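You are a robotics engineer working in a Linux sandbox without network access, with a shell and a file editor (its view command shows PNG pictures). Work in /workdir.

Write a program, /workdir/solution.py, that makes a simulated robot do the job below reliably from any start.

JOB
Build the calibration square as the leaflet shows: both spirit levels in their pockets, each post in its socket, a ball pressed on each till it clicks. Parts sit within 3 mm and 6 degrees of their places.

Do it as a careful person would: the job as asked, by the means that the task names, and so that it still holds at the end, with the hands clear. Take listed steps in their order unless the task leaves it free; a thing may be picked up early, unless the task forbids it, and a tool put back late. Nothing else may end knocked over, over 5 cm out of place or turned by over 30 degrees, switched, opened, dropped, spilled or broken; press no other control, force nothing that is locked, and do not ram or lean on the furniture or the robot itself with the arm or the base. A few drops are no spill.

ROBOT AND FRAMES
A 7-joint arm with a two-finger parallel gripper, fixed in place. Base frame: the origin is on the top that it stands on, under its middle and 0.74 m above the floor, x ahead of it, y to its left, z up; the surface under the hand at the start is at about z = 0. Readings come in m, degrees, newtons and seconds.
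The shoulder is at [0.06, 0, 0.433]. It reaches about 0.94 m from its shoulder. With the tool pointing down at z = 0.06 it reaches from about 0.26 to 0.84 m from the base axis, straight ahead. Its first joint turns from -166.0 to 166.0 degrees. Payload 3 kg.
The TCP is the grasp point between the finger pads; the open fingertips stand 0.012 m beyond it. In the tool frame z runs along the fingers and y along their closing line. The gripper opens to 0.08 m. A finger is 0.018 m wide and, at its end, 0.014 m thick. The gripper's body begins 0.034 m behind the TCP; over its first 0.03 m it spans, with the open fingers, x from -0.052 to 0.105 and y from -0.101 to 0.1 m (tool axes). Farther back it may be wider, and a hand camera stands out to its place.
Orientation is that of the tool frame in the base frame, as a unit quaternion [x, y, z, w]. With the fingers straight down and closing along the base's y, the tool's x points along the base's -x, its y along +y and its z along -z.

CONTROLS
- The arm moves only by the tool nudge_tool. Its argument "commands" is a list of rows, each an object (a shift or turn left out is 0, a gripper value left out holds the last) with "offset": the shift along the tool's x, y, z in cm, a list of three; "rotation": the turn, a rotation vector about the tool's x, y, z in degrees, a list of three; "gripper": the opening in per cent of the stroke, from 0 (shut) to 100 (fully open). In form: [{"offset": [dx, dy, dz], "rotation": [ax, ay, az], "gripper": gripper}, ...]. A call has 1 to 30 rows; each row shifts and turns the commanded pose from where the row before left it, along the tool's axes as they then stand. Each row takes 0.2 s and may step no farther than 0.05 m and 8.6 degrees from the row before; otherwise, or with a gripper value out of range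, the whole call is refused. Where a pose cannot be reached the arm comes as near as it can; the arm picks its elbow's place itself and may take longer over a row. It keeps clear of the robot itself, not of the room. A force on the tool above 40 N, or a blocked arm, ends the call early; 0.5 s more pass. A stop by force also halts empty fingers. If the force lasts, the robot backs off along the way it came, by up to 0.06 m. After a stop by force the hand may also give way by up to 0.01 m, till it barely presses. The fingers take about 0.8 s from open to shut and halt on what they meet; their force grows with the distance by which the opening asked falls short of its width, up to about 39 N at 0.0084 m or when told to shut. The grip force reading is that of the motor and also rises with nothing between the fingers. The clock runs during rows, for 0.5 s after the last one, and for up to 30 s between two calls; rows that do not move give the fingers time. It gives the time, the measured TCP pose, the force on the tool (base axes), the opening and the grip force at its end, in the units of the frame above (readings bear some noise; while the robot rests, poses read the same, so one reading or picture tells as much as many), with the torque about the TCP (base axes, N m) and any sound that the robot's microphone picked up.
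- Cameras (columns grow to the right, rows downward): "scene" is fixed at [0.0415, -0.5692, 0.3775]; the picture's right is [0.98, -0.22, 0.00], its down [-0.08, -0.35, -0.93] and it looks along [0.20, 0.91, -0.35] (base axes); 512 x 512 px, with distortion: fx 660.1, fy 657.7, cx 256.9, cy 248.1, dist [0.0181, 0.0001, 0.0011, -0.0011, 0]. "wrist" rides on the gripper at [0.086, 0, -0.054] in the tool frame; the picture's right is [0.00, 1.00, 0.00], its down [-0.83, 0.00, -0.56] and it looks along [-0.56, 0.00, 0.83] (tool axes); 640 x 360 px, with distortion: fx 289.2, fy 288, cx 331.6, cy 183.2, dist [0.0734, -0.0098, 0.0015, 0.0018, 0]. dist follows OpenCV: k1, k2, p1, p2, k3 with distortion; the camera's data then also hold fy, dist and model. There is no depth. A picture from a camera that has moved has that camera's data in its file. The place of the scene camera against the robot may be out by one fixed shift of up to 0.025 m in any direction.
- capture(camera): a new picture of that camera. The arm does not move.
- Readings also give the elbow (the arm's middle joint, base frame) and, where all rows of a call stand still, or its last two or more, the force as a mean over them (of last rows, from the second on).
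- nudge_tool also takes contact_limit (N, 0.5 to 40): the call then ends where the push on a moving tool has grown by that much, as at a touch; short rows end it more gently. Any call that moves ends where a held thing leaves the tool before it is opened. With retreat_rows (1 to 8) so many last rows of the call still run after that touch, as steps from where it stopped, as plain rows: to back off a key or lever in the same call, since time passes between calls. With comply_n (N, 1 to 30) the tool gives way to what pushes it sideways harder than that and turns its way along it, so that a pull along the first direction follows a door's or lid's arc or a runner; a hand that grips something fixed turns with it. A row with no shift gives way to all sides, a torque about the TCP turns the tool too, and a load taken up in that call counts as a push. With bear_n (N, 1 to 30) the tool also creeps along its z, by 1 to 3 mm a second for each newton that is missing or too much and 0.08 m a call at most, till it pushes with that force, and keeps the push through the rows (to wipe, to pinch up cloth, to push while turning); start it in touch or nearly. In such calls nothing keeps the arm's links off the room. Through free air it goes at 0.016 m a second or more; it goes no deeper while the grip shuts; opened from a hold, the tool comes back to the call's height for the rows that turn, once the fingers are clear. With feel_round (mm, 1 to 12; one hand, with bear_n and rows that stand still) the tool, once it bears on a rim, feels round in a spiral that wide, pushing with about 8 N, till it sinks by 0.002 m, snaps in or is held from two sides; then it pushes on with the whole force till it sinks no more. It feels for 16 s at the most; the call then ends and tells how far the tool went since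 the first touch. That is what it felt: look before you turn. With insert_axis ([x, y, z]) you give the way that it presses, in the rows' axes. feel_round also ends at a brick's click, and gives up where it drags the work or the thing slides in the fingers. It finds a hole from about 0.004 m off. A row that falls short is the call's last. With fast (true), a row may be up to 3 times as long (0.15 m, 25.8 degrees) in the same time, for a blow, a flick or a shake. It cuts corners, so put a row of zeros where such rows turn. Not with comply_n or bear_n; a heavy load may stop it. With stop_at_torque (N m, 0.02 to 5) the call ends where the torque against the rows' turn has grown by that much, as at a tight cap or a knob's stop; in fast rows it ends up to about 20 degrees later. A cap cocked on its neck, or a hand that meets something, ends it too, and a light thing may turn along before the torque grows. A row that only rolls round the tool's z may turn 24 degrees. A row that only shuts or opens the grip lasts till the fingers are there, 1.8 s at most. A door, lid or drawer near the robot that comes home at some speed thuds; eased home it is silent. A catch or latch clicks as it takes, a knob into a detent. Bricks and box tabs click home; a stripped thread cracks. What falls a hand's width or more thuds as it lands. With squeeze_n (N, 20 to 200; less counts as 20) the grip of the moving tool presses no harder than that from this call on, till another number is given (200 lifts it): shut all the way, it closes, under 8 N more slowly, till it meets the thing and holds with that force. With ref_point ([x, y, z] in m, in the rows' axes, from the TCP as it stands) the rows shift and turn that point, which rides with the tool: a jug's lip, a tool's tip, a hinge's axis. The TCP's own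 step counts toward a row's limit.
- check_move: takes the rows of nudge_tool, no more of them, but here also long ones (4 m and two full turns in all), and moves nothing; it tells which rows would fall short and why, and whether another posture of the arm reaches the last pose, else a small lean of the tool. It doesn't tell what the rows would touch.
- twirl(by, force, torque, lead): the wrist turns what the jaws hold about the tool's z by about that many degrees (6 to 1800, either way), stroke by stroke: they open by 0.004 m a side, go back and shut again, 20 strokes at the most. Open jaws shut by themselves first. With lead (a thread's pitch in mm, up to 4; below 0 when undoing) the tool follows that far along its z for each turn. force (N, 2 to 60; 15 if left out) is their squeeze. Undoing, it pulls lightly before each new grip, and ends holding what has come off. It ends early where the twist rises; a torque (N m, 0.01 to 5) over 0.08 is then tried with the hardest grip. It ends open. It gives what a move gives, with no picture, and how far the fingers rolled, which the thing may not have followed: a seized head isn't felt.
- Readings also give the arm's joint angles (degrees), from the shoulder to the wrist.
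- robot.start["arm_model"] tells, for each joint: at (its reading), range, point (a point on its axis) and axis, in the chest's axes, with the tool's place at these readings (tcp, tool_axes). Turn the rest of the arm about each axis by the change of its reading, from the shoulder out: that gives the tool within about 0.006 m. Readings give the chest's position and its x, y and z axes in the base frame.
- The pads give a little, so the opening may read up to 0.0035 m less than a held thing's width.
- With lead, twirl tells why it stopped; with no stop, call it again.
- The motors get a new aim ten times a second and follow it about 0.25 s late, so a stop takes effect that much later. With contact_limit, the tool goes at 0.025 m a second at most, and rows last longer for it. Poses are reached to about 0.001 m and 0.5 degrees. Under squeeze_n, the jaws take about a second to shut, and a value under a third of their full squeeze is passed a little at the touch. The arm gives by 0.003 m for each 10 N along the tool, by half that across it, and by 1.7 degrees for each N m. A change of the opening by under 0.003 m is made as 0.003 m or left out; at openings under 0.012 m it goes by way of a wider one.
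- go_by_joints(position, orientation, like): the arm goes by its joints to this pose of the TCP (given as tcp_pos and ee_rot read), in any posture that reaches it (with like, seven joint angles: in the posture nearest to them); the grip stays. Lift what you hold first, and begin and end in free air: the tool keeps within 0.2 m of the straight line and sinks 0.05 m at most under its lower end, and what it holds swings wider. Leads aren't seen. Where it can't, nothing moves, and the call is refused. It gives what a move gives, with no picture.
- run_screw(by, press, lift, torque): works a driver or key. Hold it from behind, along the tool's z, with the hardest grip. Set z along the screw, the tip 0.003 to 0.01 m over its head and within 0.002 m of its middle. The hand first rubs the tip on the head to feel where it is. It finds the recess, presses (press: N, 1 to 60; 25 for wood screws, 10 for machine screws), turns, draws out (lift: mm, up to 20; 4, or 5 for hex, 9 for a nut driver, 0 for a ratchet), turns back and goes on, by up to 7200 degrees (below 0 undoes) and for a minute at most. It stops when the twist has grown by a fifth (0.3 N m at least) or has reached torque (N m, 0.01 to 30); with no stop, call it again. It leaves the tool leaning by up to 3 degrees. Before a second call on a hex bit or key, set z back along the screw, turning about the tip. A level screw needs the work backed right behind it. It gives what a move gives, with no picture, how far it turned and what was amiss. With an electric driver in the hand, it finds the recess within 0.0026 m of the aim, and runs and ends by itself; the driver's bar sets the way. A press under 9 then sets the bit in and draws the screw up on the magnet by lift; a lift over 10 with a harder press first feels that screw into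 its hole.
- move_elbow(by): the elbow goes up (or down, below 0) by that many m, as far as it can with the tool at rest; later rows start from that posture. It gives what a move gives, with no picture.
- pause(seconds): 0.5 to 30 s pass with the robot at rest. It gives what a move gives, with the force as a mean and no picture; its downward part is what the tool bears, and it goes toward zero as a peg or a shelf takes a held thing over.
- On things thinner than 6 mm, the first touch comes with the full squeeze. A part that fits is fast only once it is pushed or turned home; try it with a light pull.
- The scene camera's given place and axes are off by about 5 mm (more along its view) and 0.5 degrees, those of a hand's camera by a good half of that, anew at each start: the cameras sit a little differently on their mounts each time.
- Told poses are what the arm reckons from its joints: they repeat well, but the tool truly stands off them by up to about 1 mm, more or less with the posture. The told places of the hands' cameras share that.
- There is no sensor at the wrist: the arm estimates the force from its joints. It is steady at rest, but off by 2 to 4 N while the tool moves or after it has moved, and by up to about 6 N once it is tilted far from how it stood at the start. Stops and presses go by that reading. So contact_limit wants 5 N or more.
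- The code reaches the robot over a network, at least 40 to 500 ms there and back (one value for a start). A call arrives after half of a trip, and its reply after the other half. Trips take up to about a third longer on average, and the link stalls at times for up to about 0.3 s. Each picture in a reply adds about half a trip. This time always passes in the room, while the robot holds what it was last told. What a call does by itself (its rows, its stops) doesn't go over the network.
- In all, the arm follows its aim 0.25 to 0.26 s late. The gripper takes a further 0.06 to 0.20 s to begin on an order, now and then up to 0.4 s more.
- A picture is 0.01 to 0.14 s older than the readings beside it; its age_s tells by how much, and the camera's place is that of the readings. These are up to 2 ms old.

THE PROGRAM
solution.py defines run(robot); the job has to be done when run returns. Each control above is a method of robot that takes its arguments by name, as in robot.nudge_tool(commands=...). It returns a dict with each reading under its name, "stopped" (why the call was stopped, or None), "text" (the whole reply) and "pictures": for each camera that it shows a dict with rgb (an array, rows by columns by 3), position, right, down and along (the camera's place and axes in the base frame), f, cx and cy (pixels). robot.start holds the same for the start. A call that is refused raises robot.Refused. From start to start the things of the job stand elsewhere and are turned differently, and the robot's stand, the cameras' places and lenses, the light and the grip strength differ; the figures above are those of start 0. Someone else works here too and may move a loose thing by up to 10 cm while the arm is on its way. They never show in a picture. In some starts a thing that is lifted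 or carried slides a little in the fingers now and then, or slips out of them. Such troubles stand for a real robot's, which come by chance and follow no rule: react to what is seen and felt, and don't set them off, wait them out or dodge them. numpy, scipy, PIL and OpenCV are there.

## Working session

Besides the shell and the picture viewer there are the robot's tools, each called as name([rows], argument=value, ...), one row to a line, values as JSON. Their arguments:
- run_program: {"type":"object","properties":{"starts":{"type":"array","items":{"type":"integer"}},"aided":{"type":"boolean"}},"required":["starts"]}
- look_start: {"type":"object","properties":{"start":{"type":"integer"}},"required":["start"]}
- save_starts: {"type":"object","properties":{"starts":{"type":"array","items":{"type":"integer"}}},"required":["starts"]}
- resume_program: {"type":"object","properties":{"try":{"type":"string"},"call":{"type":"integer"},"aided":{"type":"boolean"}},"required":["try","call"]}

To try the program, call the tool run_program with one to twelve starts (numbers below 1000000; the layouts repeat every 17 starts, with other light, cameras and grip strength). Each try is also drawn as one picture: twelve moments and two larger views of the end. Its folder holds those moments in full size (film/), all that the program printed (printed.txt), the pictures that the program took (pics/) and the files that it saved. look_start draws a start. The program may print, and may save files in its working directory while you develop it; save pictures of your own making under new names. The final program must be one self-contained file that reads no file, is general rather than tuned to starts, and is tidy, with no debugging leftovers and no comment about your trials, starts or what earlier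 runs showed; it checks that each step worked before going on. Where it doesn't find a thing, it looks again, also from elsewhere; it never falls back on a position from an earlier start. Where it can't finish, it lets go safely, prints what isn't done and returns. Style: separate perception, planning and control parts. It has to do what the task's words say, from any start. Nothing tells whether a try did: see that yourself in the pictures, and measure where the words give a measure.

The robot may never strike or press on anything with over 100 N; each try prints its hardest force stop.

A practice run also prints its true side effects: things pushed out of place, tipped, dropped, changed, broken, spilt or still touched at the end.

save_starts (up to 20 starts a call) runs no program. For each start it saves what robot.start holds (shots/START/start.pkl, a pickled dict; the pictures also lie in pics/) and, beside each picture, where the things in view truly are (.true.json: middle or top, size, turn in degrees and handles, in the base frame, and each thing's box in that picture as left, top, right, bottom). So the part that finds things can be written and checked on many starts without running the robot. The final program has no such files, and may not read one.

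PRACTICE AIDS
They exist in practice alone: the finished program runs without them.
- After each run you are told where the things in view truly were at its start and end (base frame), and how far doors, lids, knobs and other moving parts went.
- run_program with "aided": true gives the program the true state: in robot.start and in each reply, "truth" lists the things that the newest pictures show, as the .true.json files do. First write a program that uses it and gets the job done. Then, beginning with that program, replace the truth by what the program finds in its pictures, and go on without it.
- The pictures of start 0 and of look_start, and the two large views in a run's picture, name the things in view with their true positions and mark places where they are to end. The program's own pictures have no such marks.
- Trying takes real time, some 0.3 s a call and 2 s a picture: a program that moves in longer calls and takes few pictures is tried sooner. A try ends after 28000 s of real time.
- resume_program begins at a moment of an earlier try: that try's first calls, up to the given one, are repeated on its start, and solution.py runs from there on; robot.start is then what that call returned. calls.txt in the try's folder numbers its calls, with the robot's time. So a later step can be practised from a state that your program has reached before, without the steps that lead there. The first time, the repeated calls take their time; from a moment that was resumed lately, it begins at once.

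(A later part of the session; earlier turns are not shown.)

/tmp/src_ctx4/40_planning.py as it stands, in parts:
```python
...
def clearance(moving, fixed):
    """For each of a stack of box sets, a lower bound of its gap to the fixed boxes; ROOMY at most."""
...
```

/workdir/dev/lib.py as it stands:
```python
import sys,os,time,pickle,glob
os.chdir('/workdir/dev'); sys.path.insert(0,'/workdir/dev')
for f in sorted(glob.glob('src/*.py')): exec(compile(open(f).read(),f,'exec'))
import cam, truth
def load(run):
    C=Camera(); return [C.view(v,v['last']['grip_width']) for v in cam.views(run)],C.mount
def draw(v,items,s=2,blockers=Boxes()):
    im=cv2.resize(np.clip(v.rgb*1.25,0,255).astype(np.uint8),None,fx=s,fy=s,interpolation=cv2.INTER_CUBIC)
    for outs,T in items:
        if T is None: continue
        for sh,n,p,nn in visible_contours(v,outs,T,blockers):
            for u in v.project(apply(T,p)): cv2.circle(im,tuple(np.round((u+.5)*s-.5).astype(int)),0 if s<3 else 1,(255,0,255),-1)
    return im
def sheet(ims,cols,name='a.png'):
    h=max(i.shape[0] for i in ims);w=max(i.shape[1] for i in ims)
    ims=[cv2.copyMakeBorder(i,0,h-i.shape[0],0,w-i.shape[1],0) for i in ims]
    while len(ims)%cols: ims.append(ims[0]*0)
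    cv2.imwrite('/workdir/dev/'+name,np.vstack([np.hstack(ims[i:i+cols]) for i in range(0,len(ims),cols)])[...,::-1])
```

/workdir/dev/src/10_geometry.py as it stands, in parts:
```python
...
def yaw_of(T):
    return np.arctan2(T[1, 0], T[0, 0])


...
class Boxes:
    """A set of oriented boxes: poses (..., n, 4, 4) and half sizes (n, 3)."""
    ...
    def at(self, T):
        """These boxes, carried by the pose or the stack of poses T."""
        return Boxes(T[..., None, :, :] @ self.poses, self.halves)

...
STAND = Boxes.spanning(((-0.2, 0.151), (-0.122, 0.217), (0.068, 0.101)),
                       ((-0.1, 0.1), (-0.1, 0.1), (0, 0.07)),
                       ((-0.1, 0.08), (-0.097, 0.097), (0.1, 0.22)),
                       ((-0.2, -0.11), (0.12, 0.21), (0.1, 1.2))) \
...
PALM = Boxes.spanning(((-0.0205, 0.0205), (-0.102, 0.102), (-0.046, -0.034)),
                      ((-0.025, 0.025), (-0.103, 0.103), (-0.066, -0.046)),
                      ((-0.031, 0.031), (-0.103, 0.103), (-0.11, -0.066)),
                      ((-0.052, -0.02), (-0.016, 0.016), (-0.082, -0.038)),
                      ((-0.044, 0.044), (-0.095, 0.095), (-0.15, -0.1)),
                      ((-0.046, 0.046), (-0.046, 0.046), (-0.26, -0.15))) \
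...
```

resume_program(try="016_start0", call=53, aided=true)

```text
start 0: the program ran to its end; ended at 131 s after 53 calls; force stops 0; side effects: none; picture: runs/017_start0/film.png
truly, at the start (base frame, m): calibration frame middle [0.214, 0.32, 0.016], turned -150.0 degrees; spirit level middle [0.228, 0.13, 0.008], turned 123.0 degrees; red post middle [0.282, 0.583, 0.032], turned -110.0 degrees; yellow post middle [0.316, 0.677, 0.052], turned -110.0 degrees; green post middle [0.265, 0.536, 0.042], turned -110.0 degrees; blue post middle [0.299, 0.63, 0.062], turned -110.0 degrees; marker ball middle [0.344, -0.079, 0.01], turned 83.0 degrees; marker ball middle [0.27, -0.127, 0.01], turned -97.0 degrees; marker ball middle [0.207, -0.027, 0.01], turned -175.0 degrees; marker ball middle [0.374, 0.046, 0.01], turned 158.0 degrees; post board middle [0.291, 0.606, 0.01], turned -110.0 degrees
truly, at the end (base frame, m): calibration frame middle [0.214, 0.32, 0.016], turned -150.0 degrees; spirit level middle [0.158, 0.09, 0.008], turned 156.0 degrees; red post middle [0.282, 0.583, 0.032], turned -110.0 degrees; yellow post middle [0.316, 0.677, 0.052], turned -110.0 degrees; green post middle [0.265, 0.536, 0.042], turned -110.0 degrees; blue post middle [0.299, 0.63, 0.062], turned -110.0 degrees; marker ball middle [0.344, -0.079, 0.01], turned 83.0 degrees; marker ball middle [0.27, -0.127, 0.01], turned -97.0 degrees; marker ball middle [0.207, -0.027, 0.01], turned -175.0 degrees; marker ball middle [0.374, 0.046, 0.01], turned 158.0 degrees; ball board middle [0.3, 0.04, 0.009], turned -90.0 degrees; leaflet middle [0.535, 0.384, 0.133], turned -87.0 degrees
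52
```

```bash
cd /workdir/dev; cat > d3.py <<'EOF'
from st import *
O=pickle.load(open('../runs/017_start0/oracle.pkl','rb')); import re
rows=[]
for T,J,t in O:
    c=[clearance(Boxes(PALM.poses[k:k+1],PALM.halves[k:k+1]).at(T[None]),STAND)[0] for k in range(8)]
    s=[clearance(PALM.at(T[None]),Boxes(STAND.poses[k:k+1],STAND.halves[k:k+1]))[0] for k in range(len(STAND.halves))]
    rows.append((min(c),np.argmin(c),np.argmin(s),round(np.degrees(yaw_of(T))),round(np.degrees(np.arcsin(T[2,0]))),round(np.degrees(J[3])),'OK' if 'short' not in t else 'no clear' if 'no clear' in t else t[-90:]))
for r in sorted(rows): print('%.4f'%r[0],*r[1:],end=' | ')
EOF
OMP_NUM_THREADS=1 python d3.py
```

```text
0.0016 1 0 170 42 164 OK | 0.0016 1 0 170 42 164 OK | 0.0023 6 0 170 30 169  body; short by 0.039 m and 4.0 degrees; another posture of the arm reaches the last pose) | 0.0023 6 0 -178 30 168 no clear | 0.0023 6 0 -178 30 168 no clear | 0.0023 6 0 -178 30 169 no clear | 0.0027 1 0 170 36 166 OK | 0.0027 1 0 170 36 167 OK | 0.0028 1 0 170 30 169 no clear | 0.0042 1 0 -178 42 163 no clear | 0.0042 1 0 -178 42 164 no clear | 0.0043 1 0 -178 36 166 no clear | 0.0043 1 0 -178 36 167 no clear | 0.0053 1 0 -178 30 169 no clear | 0.0055 6 0 -178 30 168 no clear | 0.0055 6 0 -178 30 169 no clear | 0.0060 1 0 170 47 161 OK | 0.0060 1 0 170 47 161 OK | 0.0071 6 0 170 36 166 OK | 0.0071 6 0 -178 36 165 no clear | 0.0071 6 0 -178 36 166 no clear | 0.0071 6 0 -178 36 165 no clear | 0.0080 1 0 170 42 163 OK | 0.0080 1 0 170 42 163 OK | 0.0082 1 0 170 36 166 OK | 0.0085 6 0 -178 42 162  body; short by 0.019 m and 2.0 degrees; another posture of the arm reaches the last pose) | 0.0085 6 0 -178 42 163 no clear | 0.0086 1 0 -178 47 160 OK | 0.0086 1 0 -178 47 161 OK | 0.0088 6 0 -178 47 160 OK | 0.0089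 6 0 -178 42 162 OK | 0.0094 6 0 170 42 162 OK | 0.0097 0 0 -178 42 163 no clear | 0.0097 6 0 -178 42 161 OK | 0.0098 6 0 -178 47 159 OK | 0.0103 6 0 -178 36 166 no clear | 0.0103 6 0 -178 36 166 no clear | 0.0103 6 0 -178 36 165 no clear | 0.0108 6 0 170 47 160 OK | 0.0112 6 0 -178 47 159 OK | 0.0117 6 0 -178 42 163 no clear | 0.0119 0 0 170 47 160 OK | 0.0120 6 0 -178 47 160 OK | 0.0120 6 0 170 47 159 OK | 0.0121 6 0 -178 42 162 OK | 0.0124 6 0 -178 47 158 OK | 0.0126 6 0 170 42 163 OK | 0.0129 6 0 -178 42 162 OK | 0.0129 6 0 -178 47 160 OK | 0.0143 6 0 -178 47 159 OK | 0.0151 6 0 170 47 160 OK | 0.0156 6 0 -178 47 158 OK | 
```

```bash
cd /workdir/dev; ls; wc -l src/*; cat src/10_geometry.py src/20_views.py
```

```text
a.png
b.png
b1.py
b2.py
b3.py
b4.py
ba0.py
build.py
c1.py
calls.py
cam.py
crops.py
d1.py
d2.py
d3.py
ds.py
e1.py
ed.py
fk0.py
hand0.py
kin0.py
lib.py
logwrap.py
meas.py
meas2.py
mont.py
ms0.png
ms1.png
ms2.png
mw0.png
mw1.png
mw2.png
p1.py
plotlay.py
r1.py
r2.py
replay.py
src
st.py
t1.py
t2.py
t3.py
t4.py
t5.py
t6.py
t7.py
t8.py
t9.py
tile.py
tr.sh
truth.py
truthlog.py
tw.py
x_oracle.py
x_probe.py
x_probe2.py
x_survey.py
xlib.py
   409 src/10_geometry.py
   230 src/20_views.py
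   127 src/30_finding.py
   310 src/32_parts.py
   119 src/34_tracking.py
   140 src/40_planning.py
    77 src/42_looking.py
   209 src/44_grasping.py
   102 src/50_control.py
   174 src/52_hand.py
   132 src/60_job.py
  2029 total
"""Builds the calibration square: two spirit levels, four posts, four marker balls.

The file has five parts: geometry (the robot and the parts as they are made), perception,
planning, control, and the job that ties them together. Lengths are in metres, poses are
4 x 4 matrices in the base frame, and angles are in radians unless a name says otherwise.
"""
from collections import namedtuple
from contextlib import contextmanager
from copy import copy
from dataclasses import dataclass, replace
from itertools import combinations, product, zip_longest

import cv2
import numpy as np
from scipy.ndimage import zoom
from scipy.spatial.transform import Rotation

# =============================================================================================
# Geometry
# =============================================================================================

EX, EY, UP = np.eye(3)


def unit(v):
    return v / np.maximum(np.linalg.norm(v, axis=-1, keepdims=True), 1e-12)


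def pose(position=(0, 0, 0), turn=(0, 0, 0)):
    """The pose with this origin and rotation vector."""
    T = np.eye(4)
    T[:3, :3] = Rotation.from_rotvec(np.asarray(turn, float)).as_matrix()
    T[:3, 3] = position
    return T


def flat_pose(x, y, z, yaw):
    return pose((x, y, z), yaw * UP)


def shifted(T, shift):
    """The pose(s) T moved along the base's axes."""
    T = T.copy()
    T[..., :3, 3] += shift
    return T


def displaced(T, change):
    """T shifted by change[:3] and turned about its own origin by change[3:], in outer axes."""
    moved = pose(T[:3, 3] + change[:3], change[3:6])
    moved[:3, :3] = moved[:3, :3] @ T[:3, :3]
    return moved


def apply(T, points):
    return np.asarray(points) @ T[:3, :3].T + T[:3, 3]


def inverse(T):
    return np.linalg.inv(T)


def yaw_of(T):
    return np.arctan2(T[1, 0], T[0, 0])


def lean_of(T):
    """The angle between the z axis of T and the vertical."""
    return np.arccos(np.clip(T[..., 2, 2], -1, 1))


def turn_between(A, B):
    """The rotation vector from pose A to pose B, in the axes of A."""
    return Rotation.from_matrix(A[:3, :3].T @ B[:3, :3]).as_rotvec()


def gap_between(A, B):
    return float(np.linalg.norm(A[:3, 3] - B[:3, 3]))


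def pose_along(position, axis):
    """A pose whose z axis is `axis` and whose y axis is level."""
    axis = unit(np.asarray(axis, float))
    return pose(position, np.arctan2(axis[1], axis[0]) * UP) @ pose(turn=np.arccos(np.clip(axis[2], -1, 1)) * EY)


def tool_pose(position, yaw, tilt=0.0):
    """Fingers down, the camera on the side `yaw`; a positive tilt raises the camera over the TCP."""
    return pose(position, yaw * UP) @ pose(turn=np.pi * EX) @ pose(turn=tilt * EY)


class Boxes:
    """A set of oriented boxes: poses (..., n, 4, 4) and half sizes (n, 3)."""

    def __init__(self, poses=(), halves=()):
        self.poses = np.asarray(poses, float) if len(poses) else np.zeros((0, 4, 4))
        self.halves = np.asarray(halves, float).reshape(-1, 3)

    @classmethod
    def spanning(cls, *spans):
        """Boxes from their ((x0, x1), (y0, y1), (z0, z1)) extents."""
        spans = np.sort(np.asarray(spans, float), axis=2)
        return cls([pose(span.mean(1)) for span in spans], np.diff(spans, axis=2) / 2)

    def __add__(self, other):
        return Boxes(np.concatenate([self.poses, other.poses], axis=-3), np.vstack([self.halves, other.halves]))

    def at(self, T):
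        """These boxes, carried by the pose or the stack of poses T."""
        return Boxes(T[..., None, :, :] @ self.poses, self.halves)

    def grown(self, margin):
        return Boxes(self.poses, self.halves + margin)

    def corners(self):
        signs = np.array(list(product((-1, 1), repeat=3)))
        return np.array([apply(T, signs * half) for T, half in zip(self.poses, self.halves)])

    def distance(self, points):
        """From each point to the nearest box."""
        nearest = np.full(len(points), np.inf)
        for T, half in zip(self.poses, self.halves):
            outside = np.abs((points - T[:3, 3]) @ T[:3, :3]) - half
            nearest = np.minimum(nearest, np.linalg.norm(np.maximum(outside, 0), axis=1))
        return nearest

    def hide(self, eye, points):
        """Whether a box stands between the eye and each point."""
        hidden = np.zeros(len(points), bool)
        for T, half in zip(self.poses, self.halves):
            start = (eye - T[:3, 3]) @ T[:3, :3]
            way = (points - eye) @ T[:3, :3] + 1e-12
            low, high = (-half - start) / way, (half - start) / way
            enter, leave = np.minimum(low, high).max(1), np.maximum(low, high).min(1)
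            hidden |= (enter < leave) & (enter < 1) & (leave > 0)
        return hidden


# ----- The robot -----

SHOULDER = np.array([0.06, 0.0, 0.433])
JOINT_RANGE = np.radians([[-164, 164], [-99, 99], [-164, 164], [6, 174], [-164, 164], [-33, 179], [-209, 119]])
JOINT_SIGN = np.array([1, 1, 1, -1, 1, -1, 1])
JOINT_ZERO = np.radians([0, 0, 0, 0, 0, 180, 45])
LINKS = [(0, 0, 0), (0, 0, -90), (0, 0.316, 90), (0.0825, 0, 90), (-0.0825, 0.384, -90), (0, 0, 90), (0.088, 0, 90)]
WRIST_TO_TCP = 0.207
STROKE = 0.08
FINGERTIP = 0.012
CAMERA_IN_TOOL = pose((0.086, 0, -0.054), np.radians(-34.2) * EY) @ pose(turn=np.pi / 2 * UP)

STAND = Boxes.spanning(((-0.2, 0.151), (-0.122, 0.217), (0.068, 0.101)),
                       ((-0.1, 0.1), (-0.1, 0.1), (0, 0.07)),
                       ((-0.1, 0.08), (-0.097, 0.097), (0.1, 0.22)),
                       ((-0.2, -0.11), (0.12, 0.21), (0.1, 1.2))) \
    + Boxes([flat_pose(SHOULDER[0], 0, 0.3, yaw) for yaw in np.radians([0, 45, 90, 135])], 4 * [(0.073, 0.031, 0.2)])
FOREARM = {3: Boxes.spanning(((-0.138, 0.055), (-0.055, 0.124), (-0.055, 0.111))),
           4: Boxes.spanning(((-0.055, 0.055), (-0.055, 0.13), (-0.265, 0.052))),
           5: Boxes.spanning(((-0.048, 0.132), (-0.051, 0.082), (-0.044, 0.056)))}
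PALM = Boxes.spanning(((-0.0205, 0.0205), (-0.102, 0.102), (-0.046, -0.034)),
                      ((-0.025, 0.025), (-0.103, 0.103), (-0.066, -0.046)),
                      ((-0.031, 0.031), (-0.103, 0.103), (-0.11, -0.066)),
                      ((-0.052, -0.02), (-0.016, 0.016), (-0.082, -0.038)),
                      ((-0.044, 0.044), (-0.095, 0.095), (-0.15, -0.1)),
                      ((-0.046, 0.046), (-0.046, 0.046), (-0.26, -0.15))) \
    + Boxes([pose((0.088, 0, -0.064), np.radians(-34.2) * EY), pose((0.055, 0, -0.08), np.radians(-22) * EY)],
            [(0.015, 0.016, 0.012), (0.028, 0.006, 0.005)])


def finger_boxes(opening):
    spans = []
    for side in (-1, 1):
        pad = side * opening / 2
        spans += [((-0.009, 0.009), (pad, pad + side * 0.0145), (-0.011, FINGERTIP)),
                  ((-0.01, 0.01), (pad + side * 0.005, pad + side * 0.02), (-0.021, -0.011)),
                  ((-0.0105, 0.0105), (pad + side * 0.01, pad + side * 0.0265), (-0.036, -0.021))]
    return Boxes.spanning(*spans)


def link_frames(joints):
    """The poses of the seven links and of the tool, (..., 8, 4, 4), at these joint readings."""
    theta = np.asarray(joints) * JOINT_SIGN + JOINT_ZERO
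    T, frames = pose(SHOULDER), []
    for k, (a, d, alpha) in enumerate(LINKS):
        spin = np.tile(np.eye(4), theta.shape[:-1] + (1, 1))
        spin[..., 0, 0] = spin[..., 1, 1] = np.cos(theta[..., k])
        spin[..., 1, 0] = np.sin(theta[..., k])
        spin[..., 0, 1] = -spin[..., 1, 0]
        spin[..., 2, 3] = d
        T = T @ (pose((a, 0, 0), np.radians(alpha) * EX) @ spin)
        frames.append(T)
    return np.stack(frames + [T @ pose((0, 0, WRIST_TO_TCP), np.radians(135) * UP)], axis=-3)


# ----- The things on the table -----

def circle(radius, z, centre=(0, 0), count=32):
    angles = np.arange(count) * 2 * np.pi / count
    return np.column_stack([centre[0] + radius * np.cos(angles), centre[1] + radius * np.sin(angles), np.full(count, z)])


def rod(radius, low, high):
    return np.vstack([circle(radius, low), circle(radius, high)])


def directions(count):
    """Unit vectors spread evenly over all directions."""
    k = np.arange(count) + 0.5
    z, angle = 1 - 2 * k / count, k * np.pi * (3 - 5 ** 0.5)
    return np.column_stack([np.sqrt(1 - z * z) * np.cos(angle), np.sqrt(1 - z * z) * np.sin(angle), z])


def rounded_box(half, radius):
    return (np.array(list(product((-1, 1), repeat=3)))[:, None] * (np.array(half) - radius) + radius * directions(60)).reshape(-1, 3)


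def cylinder_boxes(radius, low, high):
    return Boxes.spanning(((-radius, radius), (-radius, radius), (low, high)))


Outline = namedtuple("Outline", "points shade")


@dataclass(eq=False)
class Thing:
    """Something on the table: convex outlines, front ones first, to find it by, and boxes to keep clear of."""
    name: str
    kind: str
    colour: str
    outlines: list
    body: Boxes
    pose: np.ndarray = None
    place: object = None
    last_seen: np.ndarray = None

    @property
    def middle(self):
        return apply(self.pose, self.body.poses[0, :3, 3])

    def bottom_at(self, T):
        return min(apply(T, outline.points)[:, 2].min() for outline in self.outlines)

    def forget(self):
        self.last_seen, self.pose, self.place = self.middle, None, None


# The frame's origin is on the table under the corner socket; x runs along the long arm.
BAR_TOP, RIM_TOP, SOCKET_TOP = 0.018, 0.025, 0.032
SOCKETS = {"red": (0, 0), "yellow": (0.095, 0), "blue": (0, 0.135), "green": (0.22, 0)}
POCKETS = (flat_pose(0.1577, 0, BAR_TOP, 0), flat_pose(0, 0.0677, BAR_TOP, np.pi / 2))
FRAME_BARS = Boxes.spanning(((-0.018, 0.238), (-0.018, 0.018), (0, BAR_TOP)), ((-0.018, 0.018), (-0.018, 0.153), (0, BAR_TOP)))
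POCKET_RIM = Boxes.spanning(((-0.0235, 0.0235), (-0.011, 0.011), (0, RIM_TOP - BAR_TOP)))


def make_frame():
    outlines = [Outline(circle(radius, SOCKET_TOP, centre), shade)
                for centre in SOCKETS.values() for radius, shade in ((0.0042, "dark"), (0.011, "light"))]
    outlines += [Outline(POCKET_RIM.at(pocket).corners()[0, 1::2], "light") for pocket in POCKETS]
    sockets = [cylinder_boxes(0.011, BAR_TOP, SOCKET_TOP).at(pose((x, y, 0))) for x, y in SOCKETS.values()]
    return Thing("frame", "frame", "dark", outlines, sum(sockets + [POCKET_RIM.at(pocket) for pocket in POCKETS], FRAME_BARS))


# A board's origin is on the table under its middle; it has four holes or pins in a row.
POST_BOARD_TOP, BALL_BOARD_TOP = 0.02, 0.012
BOARD_STATIONS = (-0.075, -0.025, 0.025, 0.075)


def make_board(name, half_width, top, pin_height):
    plank = Boxes.spanning(((-0.105, 0.105), (-half_width, half_width), (0, top)))
    pins = [cylinder_boxes(0.0022, top, top + pin_height).at(pose((x, 0, 0))) for x in BOARD_STATIONS if pin_height]
    return Thing(name, "board", "wood", [Outline(plank.corners()[0], "wood")], sum(pins, plank))


# The leaflet's origin is where the middle of its page would meet the table; it leans back toward y and the wall.
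LEAFLET_SLOPE, LEAFLET_WIDTH, LEAFLET_START, LEAFLET_END = np.radians(60), 0.42, 0.0075, 0.3045


def make_leaflet():
    slope, half = pose(turn=LEAFLET_SLOPE * EX), LEAFLET_WIDTH / 2
    page = apply(slope, [(x, y, 0) for x in (-half, half) for y in (LEAFLET_START, LEAFLET_END)])
    panel = Boxes.spanning(((-half, half), (0.004, LEAFLET_END), (-0.006, 0))).at(slope)
    return Thing("leaflet", "leaflet", "light", [Outline(page, "any")], panel + Boxes.spanning(((-half, half), (0.11, 0.2), (0, 0.18))))


def wall_behind(leaflet):
    """The room in which the wall may stand: behind the leaflet, somewhat askew to it, and clear of the robot's stand."""
    slab, stand = Boxes.spanning(((-1.2, 1.2), (0, 0.6), (-0.1, 1.2))), STAND.corners().reshape(-1, 3)
    for distance in (0.24, 0.28, 0.32):
        walls = [slab.at(leaflet @ flat_pose(0, distance, 0, yaw)) for yaw in np.radians(np.arange(-14, 15))]
        walls = [wall for wall in walls if wall.distance(stand).min() > 0.03]
        if walls:
            return walls[0] + walls[-1]
    return Boxes()


# A post's origin is on its lower shoulder, a level's and a ball's in the middle; z is up when they are seated.
POST_LENGTH = {"red": 0.03, "yellow": 0.07, "blue": 0.09, "green": 0.05}
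POST_RADIUS, SPIGOT, PIN = 0.006, 0.013, 0.007
LEVEL_HALF = np.array([0.02, 0.0075, 0.0075])
BALL_RADIUS, BALL_HEIGHT, COLLAR_RADIUS = 0.0095, 0.0105, 0.0055


def make_post(colour):
    rods = ((POST_RADIUS, 0, POST_LENGTH[colour]), (0.0038, -SPIGOT, 0), (0.0022, POST_LENGTH[colour], POST_LENGTH[colour] + PIN))
    outlines = [Outline(rod(*size), shade) for size, shade in zip(rods, (colour, "any", "any"))]
    return Thing(f"{colour} post", "post", colour, outlines, sum((cylinder_boxes(*size) for size in rods), Boxes()))


def make_level():
    return Thing("spirit level", "level", "lime", [Outline(rounded_box(LEVEL_HALF, 0.001), "lime")], Boxes([pose()], [LEVEL_HALF]))


def make_ball():
    outlines = [Outline(BALL_RADIUS * directions(900), "any"), Outline(rod(COLLAR_RADIUS, -BALL_HEIGHT, -0.0077), "dark")]
    return Thing("ball", "ball", "grey", outlines, cylinder_boxes(0.009, -0.0095, 0.0095))


@dataclass
class Hold:
    """A part between the fingers, and its pose in the tool's frame."""
    part: Thing
    offset: np.ndarray

    @property
    def width(self):
        if self.part.kind == "level":
            return 2 * LEVEL_HALF[np.abs(self.offset[1, :3]).argmax()]
        return 2 * (POST_RADIUS if self.part.kind == "post" else BALL_RADIUS)

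    @property
    def body(self):
        return self.part.body.at(self.offset)


@dataclass(eq=False)
class Place:
    """Where one of some parts is to sit: at `offset` on its holder, or on the table if it has none, and how deep it goes in."""
    name: str
    parts: list
    holder: Thing
    offset: np.ndarray
    depth: float

    @property
    def pose(self):
        if self.holder is None:
            return self.offset
        seat = self.holder.pose @ self.offset
        return flat_pose(*seat[:3, 3], yaw_of(seat))

    @property
    def occupant(self):
        return next((part for part in self.parts if part.place is self), None)

    @property
    def ready(self):
        """Whether its holder has been found, and is seated if it is a part."""
        return self.holder.pose is not None and (self.holder.kind == "frame" or self.holder.place is not None)


class World:
    """What is known of the things on the table. A thing's pose is None while its place is not known."""

    def __init__(self):
        self.frame, self.leaflet = make_frame(), make_leaflet()
        self.post_board = make_board("post board", 0.025, POST_BOARD_TOP, 0)
        self.ball_board = make_board("ball board", 0.02, BALL_BOARD_TOP, 0.006)
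        self.levels = [make_level() for _ in POCKETS]
        self.posts = {colour: make_post(colour) for colour in SOCKETS}
        self.balls = [make_ball() for _ in SOCKETS]
        self.parts = self.levels + list(self.posts.values()) + self.balls
        self.things = [self.frame, self.leaflet, self.post_board, self.ball_board] + self.parts
        self.places = self._leaflet_steps()
        self.wall = Boxes()
        self.hold = None

    def _leaflet_steps(self):
        """The places to fill, in the leaflet's order. The balls go on the short posts first, for room."""
        places = [Place(f"the level in the {arm} arm", self.levels, self.frame, pocket @ pose((LEVEL_HALF[2] + 0.0005) * UP), 0.004)
                  for arm, pocket in zip(("long", "short"), POCKETS)]
        places += [Place(f"the {colour} post", [self.posts[colour]], self.frame, pose((*socket, SOCKET_TOP)), SPIGOT)
                   for colour, socket in SOCKETS.items()]
        return places + [Place(f"the ball on the {colour} post", self.balls, self.posts[colour], pose((length + BALL_HEIGHT) * UP), PIN)
                         for colour, length in sorted(POST_LENGTH.items(), key=lambda item: item[1])]

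    @property
    def missing(self):
        held = self.hold and self.hold.part
        return [thing for thing in self.things if thing.pose is None and thing.place is None and thing is not held]

    def settle(self):
        """Puts the seated parts where their holders now carry them."""
        for place in self.places:
            if place.occupant is not None:
                place.occupant.pose = None if place.holder.pose is None else place.holder.pose @ place.offset

    def solids(self, *left_out):
        """The boxes of the wall and of all things whose places are known."""
        return sum((thing.body.at(thing.pose) for thing in self.things if thing.pose is not None and thing not in left_out), self.wall)

    def tall_solids(self):
        return STAND + self.solids(self.frame, self.post_board, self.ball_board, *self.parts)

    def floor_under(self, points):
        """The height of the table, the board or the frame's bar under each point."""
        floor, ground = np.zeros(len(points)), points * (1, 1, 0)
        for thing, top in ((self.ball_board, BALL_BOARD_TOP), (self.post_board, POST_BOARD_TOP), (self.frame, BAR_TOP)):
            if thing.pose is not None:
                floor[thing.body.at(thing.pose).distance(ground + 0.005 * UP) == 0] = top
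        return floor
# =============================================================================================
# Perception
# =============================================================================================

WHITE = 160.0
# The least and the most hue, in degrees, and saturation of each colour.
COLOURS = {"red": (-12, 20, 0.43, 1), "yellow": (36, 56, 0.56, 1), "lime": (58, 86, 0.17, 1), "green": (95, 160, 0.4, 1),
           "blue": (203, 235, 0.43, 1), "wood": (20, 44, 0.2, 0.58)}
SHADES = {
    "light": lambda r, g, b: (r + g + b) / 3,
    "dark": lambda r, g, b: -(r + g + b) / 3,
    "red": lambda r, g, b: r - 1.3 * g + 0.3 * b,
    "green": lambda r, g, b: g - (r + b) / 2,
    "blue": lambda r, g, b: b - (r + g) / 2,
    "yellow": lambda r, g, b: np.maximum((r + g) / 2 - 1.5 * b, 0),
    "lime": lambda r, g, b: g - b,
    "wood": lambda r, g, b: r - b,
}
MOUNT_SPREAD = np.array([0.004] * 3 + [0.007] * 3)
EDGE_CONTRAST = 3.5

Fit = namedtuple("Fit", "pose support seen")


class Camera:
    """What the pictures tell of the wrist camera: its error on its mount, and the colour it gives to the table."""

    def __init__(self):
        self.mount = np.zeros(6)
        self.whites = []

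    def view(self, picture, opening):
        rgb = picture["rgb"].astype(np.float32)
        brightness = rgb.sum(2)
        self.whites.append(np.median(rgb[brightness >= np.percentile(brightness, 70)], axis=0))
        tint = np.median(self.whites / np.mean(self.whites, axis=1, keepdims=True), axis=0)
        return View(picture, rgb * (WHITE / tint / np.median(np.mean(self.whites, axis=1))), self.mount, opening)


class View:
    """One picture of the wrist camera, in colours that make the table a neutral grey."""

    def __init__(self, picture, rgb, mount, opening):
        self.rgb = rgb.astype(np.float32)
        self.told = np.eye(4)
        self.told[:3, :3] = np.column_stack([picture[axis] for axis in ("right", "down", "along")])
        self.told[:3, 3] = picture["position"]
        self.focal = np.array([picture["f"], picture.get("fy", picture["f"])])
        self.centre = np.array([picture["cx"], picture["cy"]])
        self.dist = np.asarray(picture.get("dist", np.zeros(5)), float)
        self.size = np.array(self.rgb.shape[1::-1])
        self.mount = mount
        self.tool = self.told @ inverse(CAMERA_IN_TOOL)
        self.fingers = finger_boxes(opening).at(self.tool)
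        self.shades = {}

    @property
    def camera(self):
        return self.told @ pose(self.mount[:3], self.mount[3:])

    @property
    def eye(self):
        return self.camera[:3, 3]

    def from_tool(self, tool):
        """What the camera would take in with the tool at another pose; it has no picture of its own."""
        view = copy(self)
        view.tool, view.told, view.fingers = tool, tool @ CAMERA_IN_TOOL, self.fingers.at(tool @ inverse(self.tool))
        return view

    def past(self, hold):
        """This view, with a held part counted among what hides the table."""
        view = copy(self)
        view.fingers = self.fingers + (hold.body.at(self.tool) if hold else Boxes())
        return view

    def project(self, points, camera=None):
        """The pixels of points; far outside the picture for those that the lens does not take in."""
        camera = self.camera if camera is None else camera
        local = (points - camera[:3, 3]) @ camera[:3, :3]
        depth = np.maximum(local[..., 2], 1e-3)
        x, y = np.clip(local[..., 0] / depth, -1.6, 1.6), np.clip(local[..., 1] / depth, -1.6, 1.6)
        k1, k2, p1, p2, k3 = self.dist
        r2 = x * x + y * y
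        radial = 1 + r2 * (k1 + r2 * (k2 + r2 * k3))
        bent = np.stack([x * radial + 2 * p1 * x * y + p2 * (r2 + 2 * x * x),
                         y * radial + p1 * (r2 + 2 * y * y) + 2 * p2 * x * y], axis=-1)
        return np.where(local[..., 2:] > 1e-3, bent * self.focal + self.centre, -1e3)

    def rays(self, pixels):
        matrix = np.array([[self.focal[0], 0, self.centre[0]], [0, self.focal[1], self.centre[1]], [0, 0, 1]])
        flat = cv2.undistortPoints(np.asarray(pixels, float).reshape(-1, 1, 2), matrix, self.dist).reshape(-1, 2)
        return unit(np.column_stack([flat, np.ones(len(flat))]) @ self.camera[:3, :3].T)

    def on_plane(self, pixels, z):
        rays, eye = self.rays(pixels), self.eye
        return eye + rays * ((z - eye[2]) / np.minimum(rays[:, 2], -1e-3))[:, None]

    def in_picture(self, pixels, border=3):
        return ((pixels > border) & (pixels < self.size - 1 - border)).all(-1)

    def sees(self, points, blockers=Boxes(), border=3):
        seen = self.in_picture(self.project(points), border)
        seen[seen] = ~(blockers + self.fingers.grown(0.0008)).hide(self.eye, points[seen])
        return seen

    def shade(self, name):
        """A grey picture in which things of the named kind are brighter than what surrounds them."""
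        if name not in self.shades:
            self.shades[name] = SHADES[name](*np.moveaxis(self.rgb, 2, 0)).astype(np.float32)
        return self.shades[name]

    def mask(self, colour):
        """1 where the picture has the named colour, else 0."""
        if ("mask", colour) not in self.shades:
            hue, saturation, value = cv2.split(cv2.cvtColor(cv2.GaussianBlur(self.rgb, (0, 0), 0.7), cv2.COLOR_RGB2HSV))
            first, last, palest, deepest = COLOURS[colour]
            match = ((hue - first) % 360 < last - first) & (saturation > palest) & (saturation <= deepest)
            self.shades["mask", colour] = (match & (value > 0.13 * WHITE)).astype(np.float32)
        return self.shades["mask", colour]


def sample(image, pixels):
    """The image's values at these pixels, of any shape (..., 2)."""
    flat = pixels.reshape(-1, 2).astype(np.float32)
    padded = np.vstack([flat, np.zeros((-len(flat) % 1024 or 1024 * (not len(flat)), 2), np.float32)])
    values = cv2.remap(image, padded.reshape(-1, 1024, 2), None, cv2.INTER_LINEAR, borderMode=cv2.BORDER_REPLICATE)
    return values.reshape((-1,) + image.shape[2:])[:len(flat)].reshape(pixels.shape[:-1] + image.shape[2:])


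def contour(view, points, T, spacing=2.0):
    """Points on the silhouette of a convex body at T, in the body's axes, and their outward normals in the picture."""
    local = apply(inverse(view.camera) @ T, points)
    if local[:, 2].min() < 0.01:
        return np.zeros((0, 3)), np.zeros((0, 2))
    flat = local[:, :2] / local[:, 2:] * view.focal
    ring = cv2.convexHull(flat.astype(np.float32), returnPoints=False)[:, 0]
    ring = np.append(ring, ring[0])
    run = np.append(0, np.cumsum(np.linalg.norm(np.diff(flat[ring], axis=0), axis=1)))
    count = int(np.clip(run[-1] / spacing, 12, 160))
    stops = (np.arange(count) + 0.5) * run[-1] / count
    here, before, after = (np.column_stack([np.interp(stops + step, run, points[ring, k], period=run[-1]) for k in range(3)])
                           for step in (0, -0.7, 0.7))
    along = unit(view.project(apply(T, after)) - view.project(apply(T, before)))
    return here, np.column_stack([along[:, 1], -along[:, 0]])


def edge_offsets(view, shade, pixels, normals, reach):
    """How far along its normal each pixel lies from the best edge within `reach`, and that edge's contrast."""
    steps = np.arange(-reach - 1, reach + 1.01, 0.5)
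    across = pixels[:, None] + steps[:, None] * normals[:, None]
    aside = normals[:, None, ::-1] * (0.7, -0.7)
    image = view.rgb if shade == "any" else view.shade(shade)
    profile = (sample(image, across - aside) + sample(image, across) + sample(image, across + aside)) / 3
    fall = profile[:, :-3] - profile[:, 3:]
    fall = np.sqrt((fall ** 2).mean(2)) if shade == "any" else fall
    middles = steps[:-3] + 0.75
    peaks = (fall[:, 1:-1] >= fall[:, :-2]) & (fall[:, 1:-1] > fall[:, 2:])
    merit = np.where(peaks, fall[:, 1:-1], 0) / (1 + (middles[1:-1] / reach) ** 2)
    rows, best = np.arange(len(pixels)), merit.argmax(1) + 1
    left, top, right = fall[rows, best - 1], fall[rows, best], fall[rows, best + 1]
    fraction = np.clip(0.5 * (left - right) / np.minimum(left - 2 * top + right, -1e-6), -0.5, 0.5)
    return middles[best] + 0.5 * fraction, np.where(peaks[rows, best - 1], top, 0)


def visible_contours(view, outlines, T, blockers):
    """For each outline of a body at T: its shade, how many contour points it has, and those that show, with normals."""
    covered = []
    for outline in outlines:
        points, normals = contour(view, outline.points, T)
        pixels = view.project(apply(T, points))
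        own = np.ones(len(points), bool)
        for corners, outward in covered:
            own &= ((pixels[:, None] - corners) * outward).sum(2).max(1) > 1.0
        if len(points):
            covered.append((pixels, normals))
        shown = own & view.sees(apply(T, points), blockers)
        yield outline.shade, own.sum(), points[shown], normals[shown]


def fit_outlines(views, outlines, start, spread, blockers=Boxes(), reaches=(6, 4, 2.5, 2, 2), calibrate=False, axes=np.eye(3)):
    """Moves a body from the pose `start` till its outlines lie on the edges in the views.

    `spread` tells how far it may well be from there: shifts along and turns about `axes`. With
    `calibrate` the camera's mount is fitted too. The support is the share of the visible outline
    that has an edge under it; `seen` is the share of the outline that is visible.
    """
    mount = views[0].mount
    scale = np.concatenate([spread, MOUNT_SPREAD if calibrate else np.zeros(6), [0.4]])
    state = np.concatenate([np.zeros(6), mount, [0.0]])
    free = np.flatnonzero(scale)

    def body(s):
        return displaced(start, np.concatenate([axes @ s[:3], axes @ s[3:6]]))

    def misses(s):
        T, error = body(s), pose(s[6:9], s[9:12])
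        return np.concatenate([((view.project(apply(T, points), view.told @ error) - found) * normals).sum(1) + s[12]
                               for view, points, found, normals in edges])

    support = seen = 0.0
    for reach in reaches:
        T, edges, contrasts, total = body(state), [], [], 0
        for view in views:
            rows = []
            for shade, count, points, normals in visible_contours(view, outlines, T, blockers):
                total += count
                if len(points):
                    pixels = view.project(apply(T, points))
                    offsets, contrast = edge_offsets(view, shade, pixels, normals, reach)
                    rows.append((points, pixels + offsets[:, None] * normals, normals))
                    contrasts.append(contrast)
            if rows:
                edges.append((view, *map(np.vstack, zip(*rows))))
        if sum(map(len, contrasts)) < 10:
            return Fit(start, 0.0, 0.0)
        contrast = np.concatenate(contrasts)
        trust = np.clip((contrast - EDGE_CONTRAST / 2) / (2 * EDGE_CONTRAST), 0, 1)
        for _ in range(3):
            miss = misses(state)
            slopes = np.column_stack([(misses(state + 1e-3 * scale[k] * np.eye(13)[k]) - miss) / 1e-3 for k in free])
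            weight = trust / (1 + (miss / (reach / 4)) ** 2)
            normal = slopes.T @ (slopes * weight[:, None]) + np.eye(len(free))
            state[free] -= scale[free] * np.linalg.solve(normal, slopes.T @ (weight * miss) + state[free] / scale[free])
            mount[:] = state[6:12]
        support = float(np.mean((np.abs(misses(state)) < 1.0) & (contrast > EDGE_CONTRAST)))
        seen = len(contrast) / total
    return Fit(body(state), support, seen)
```

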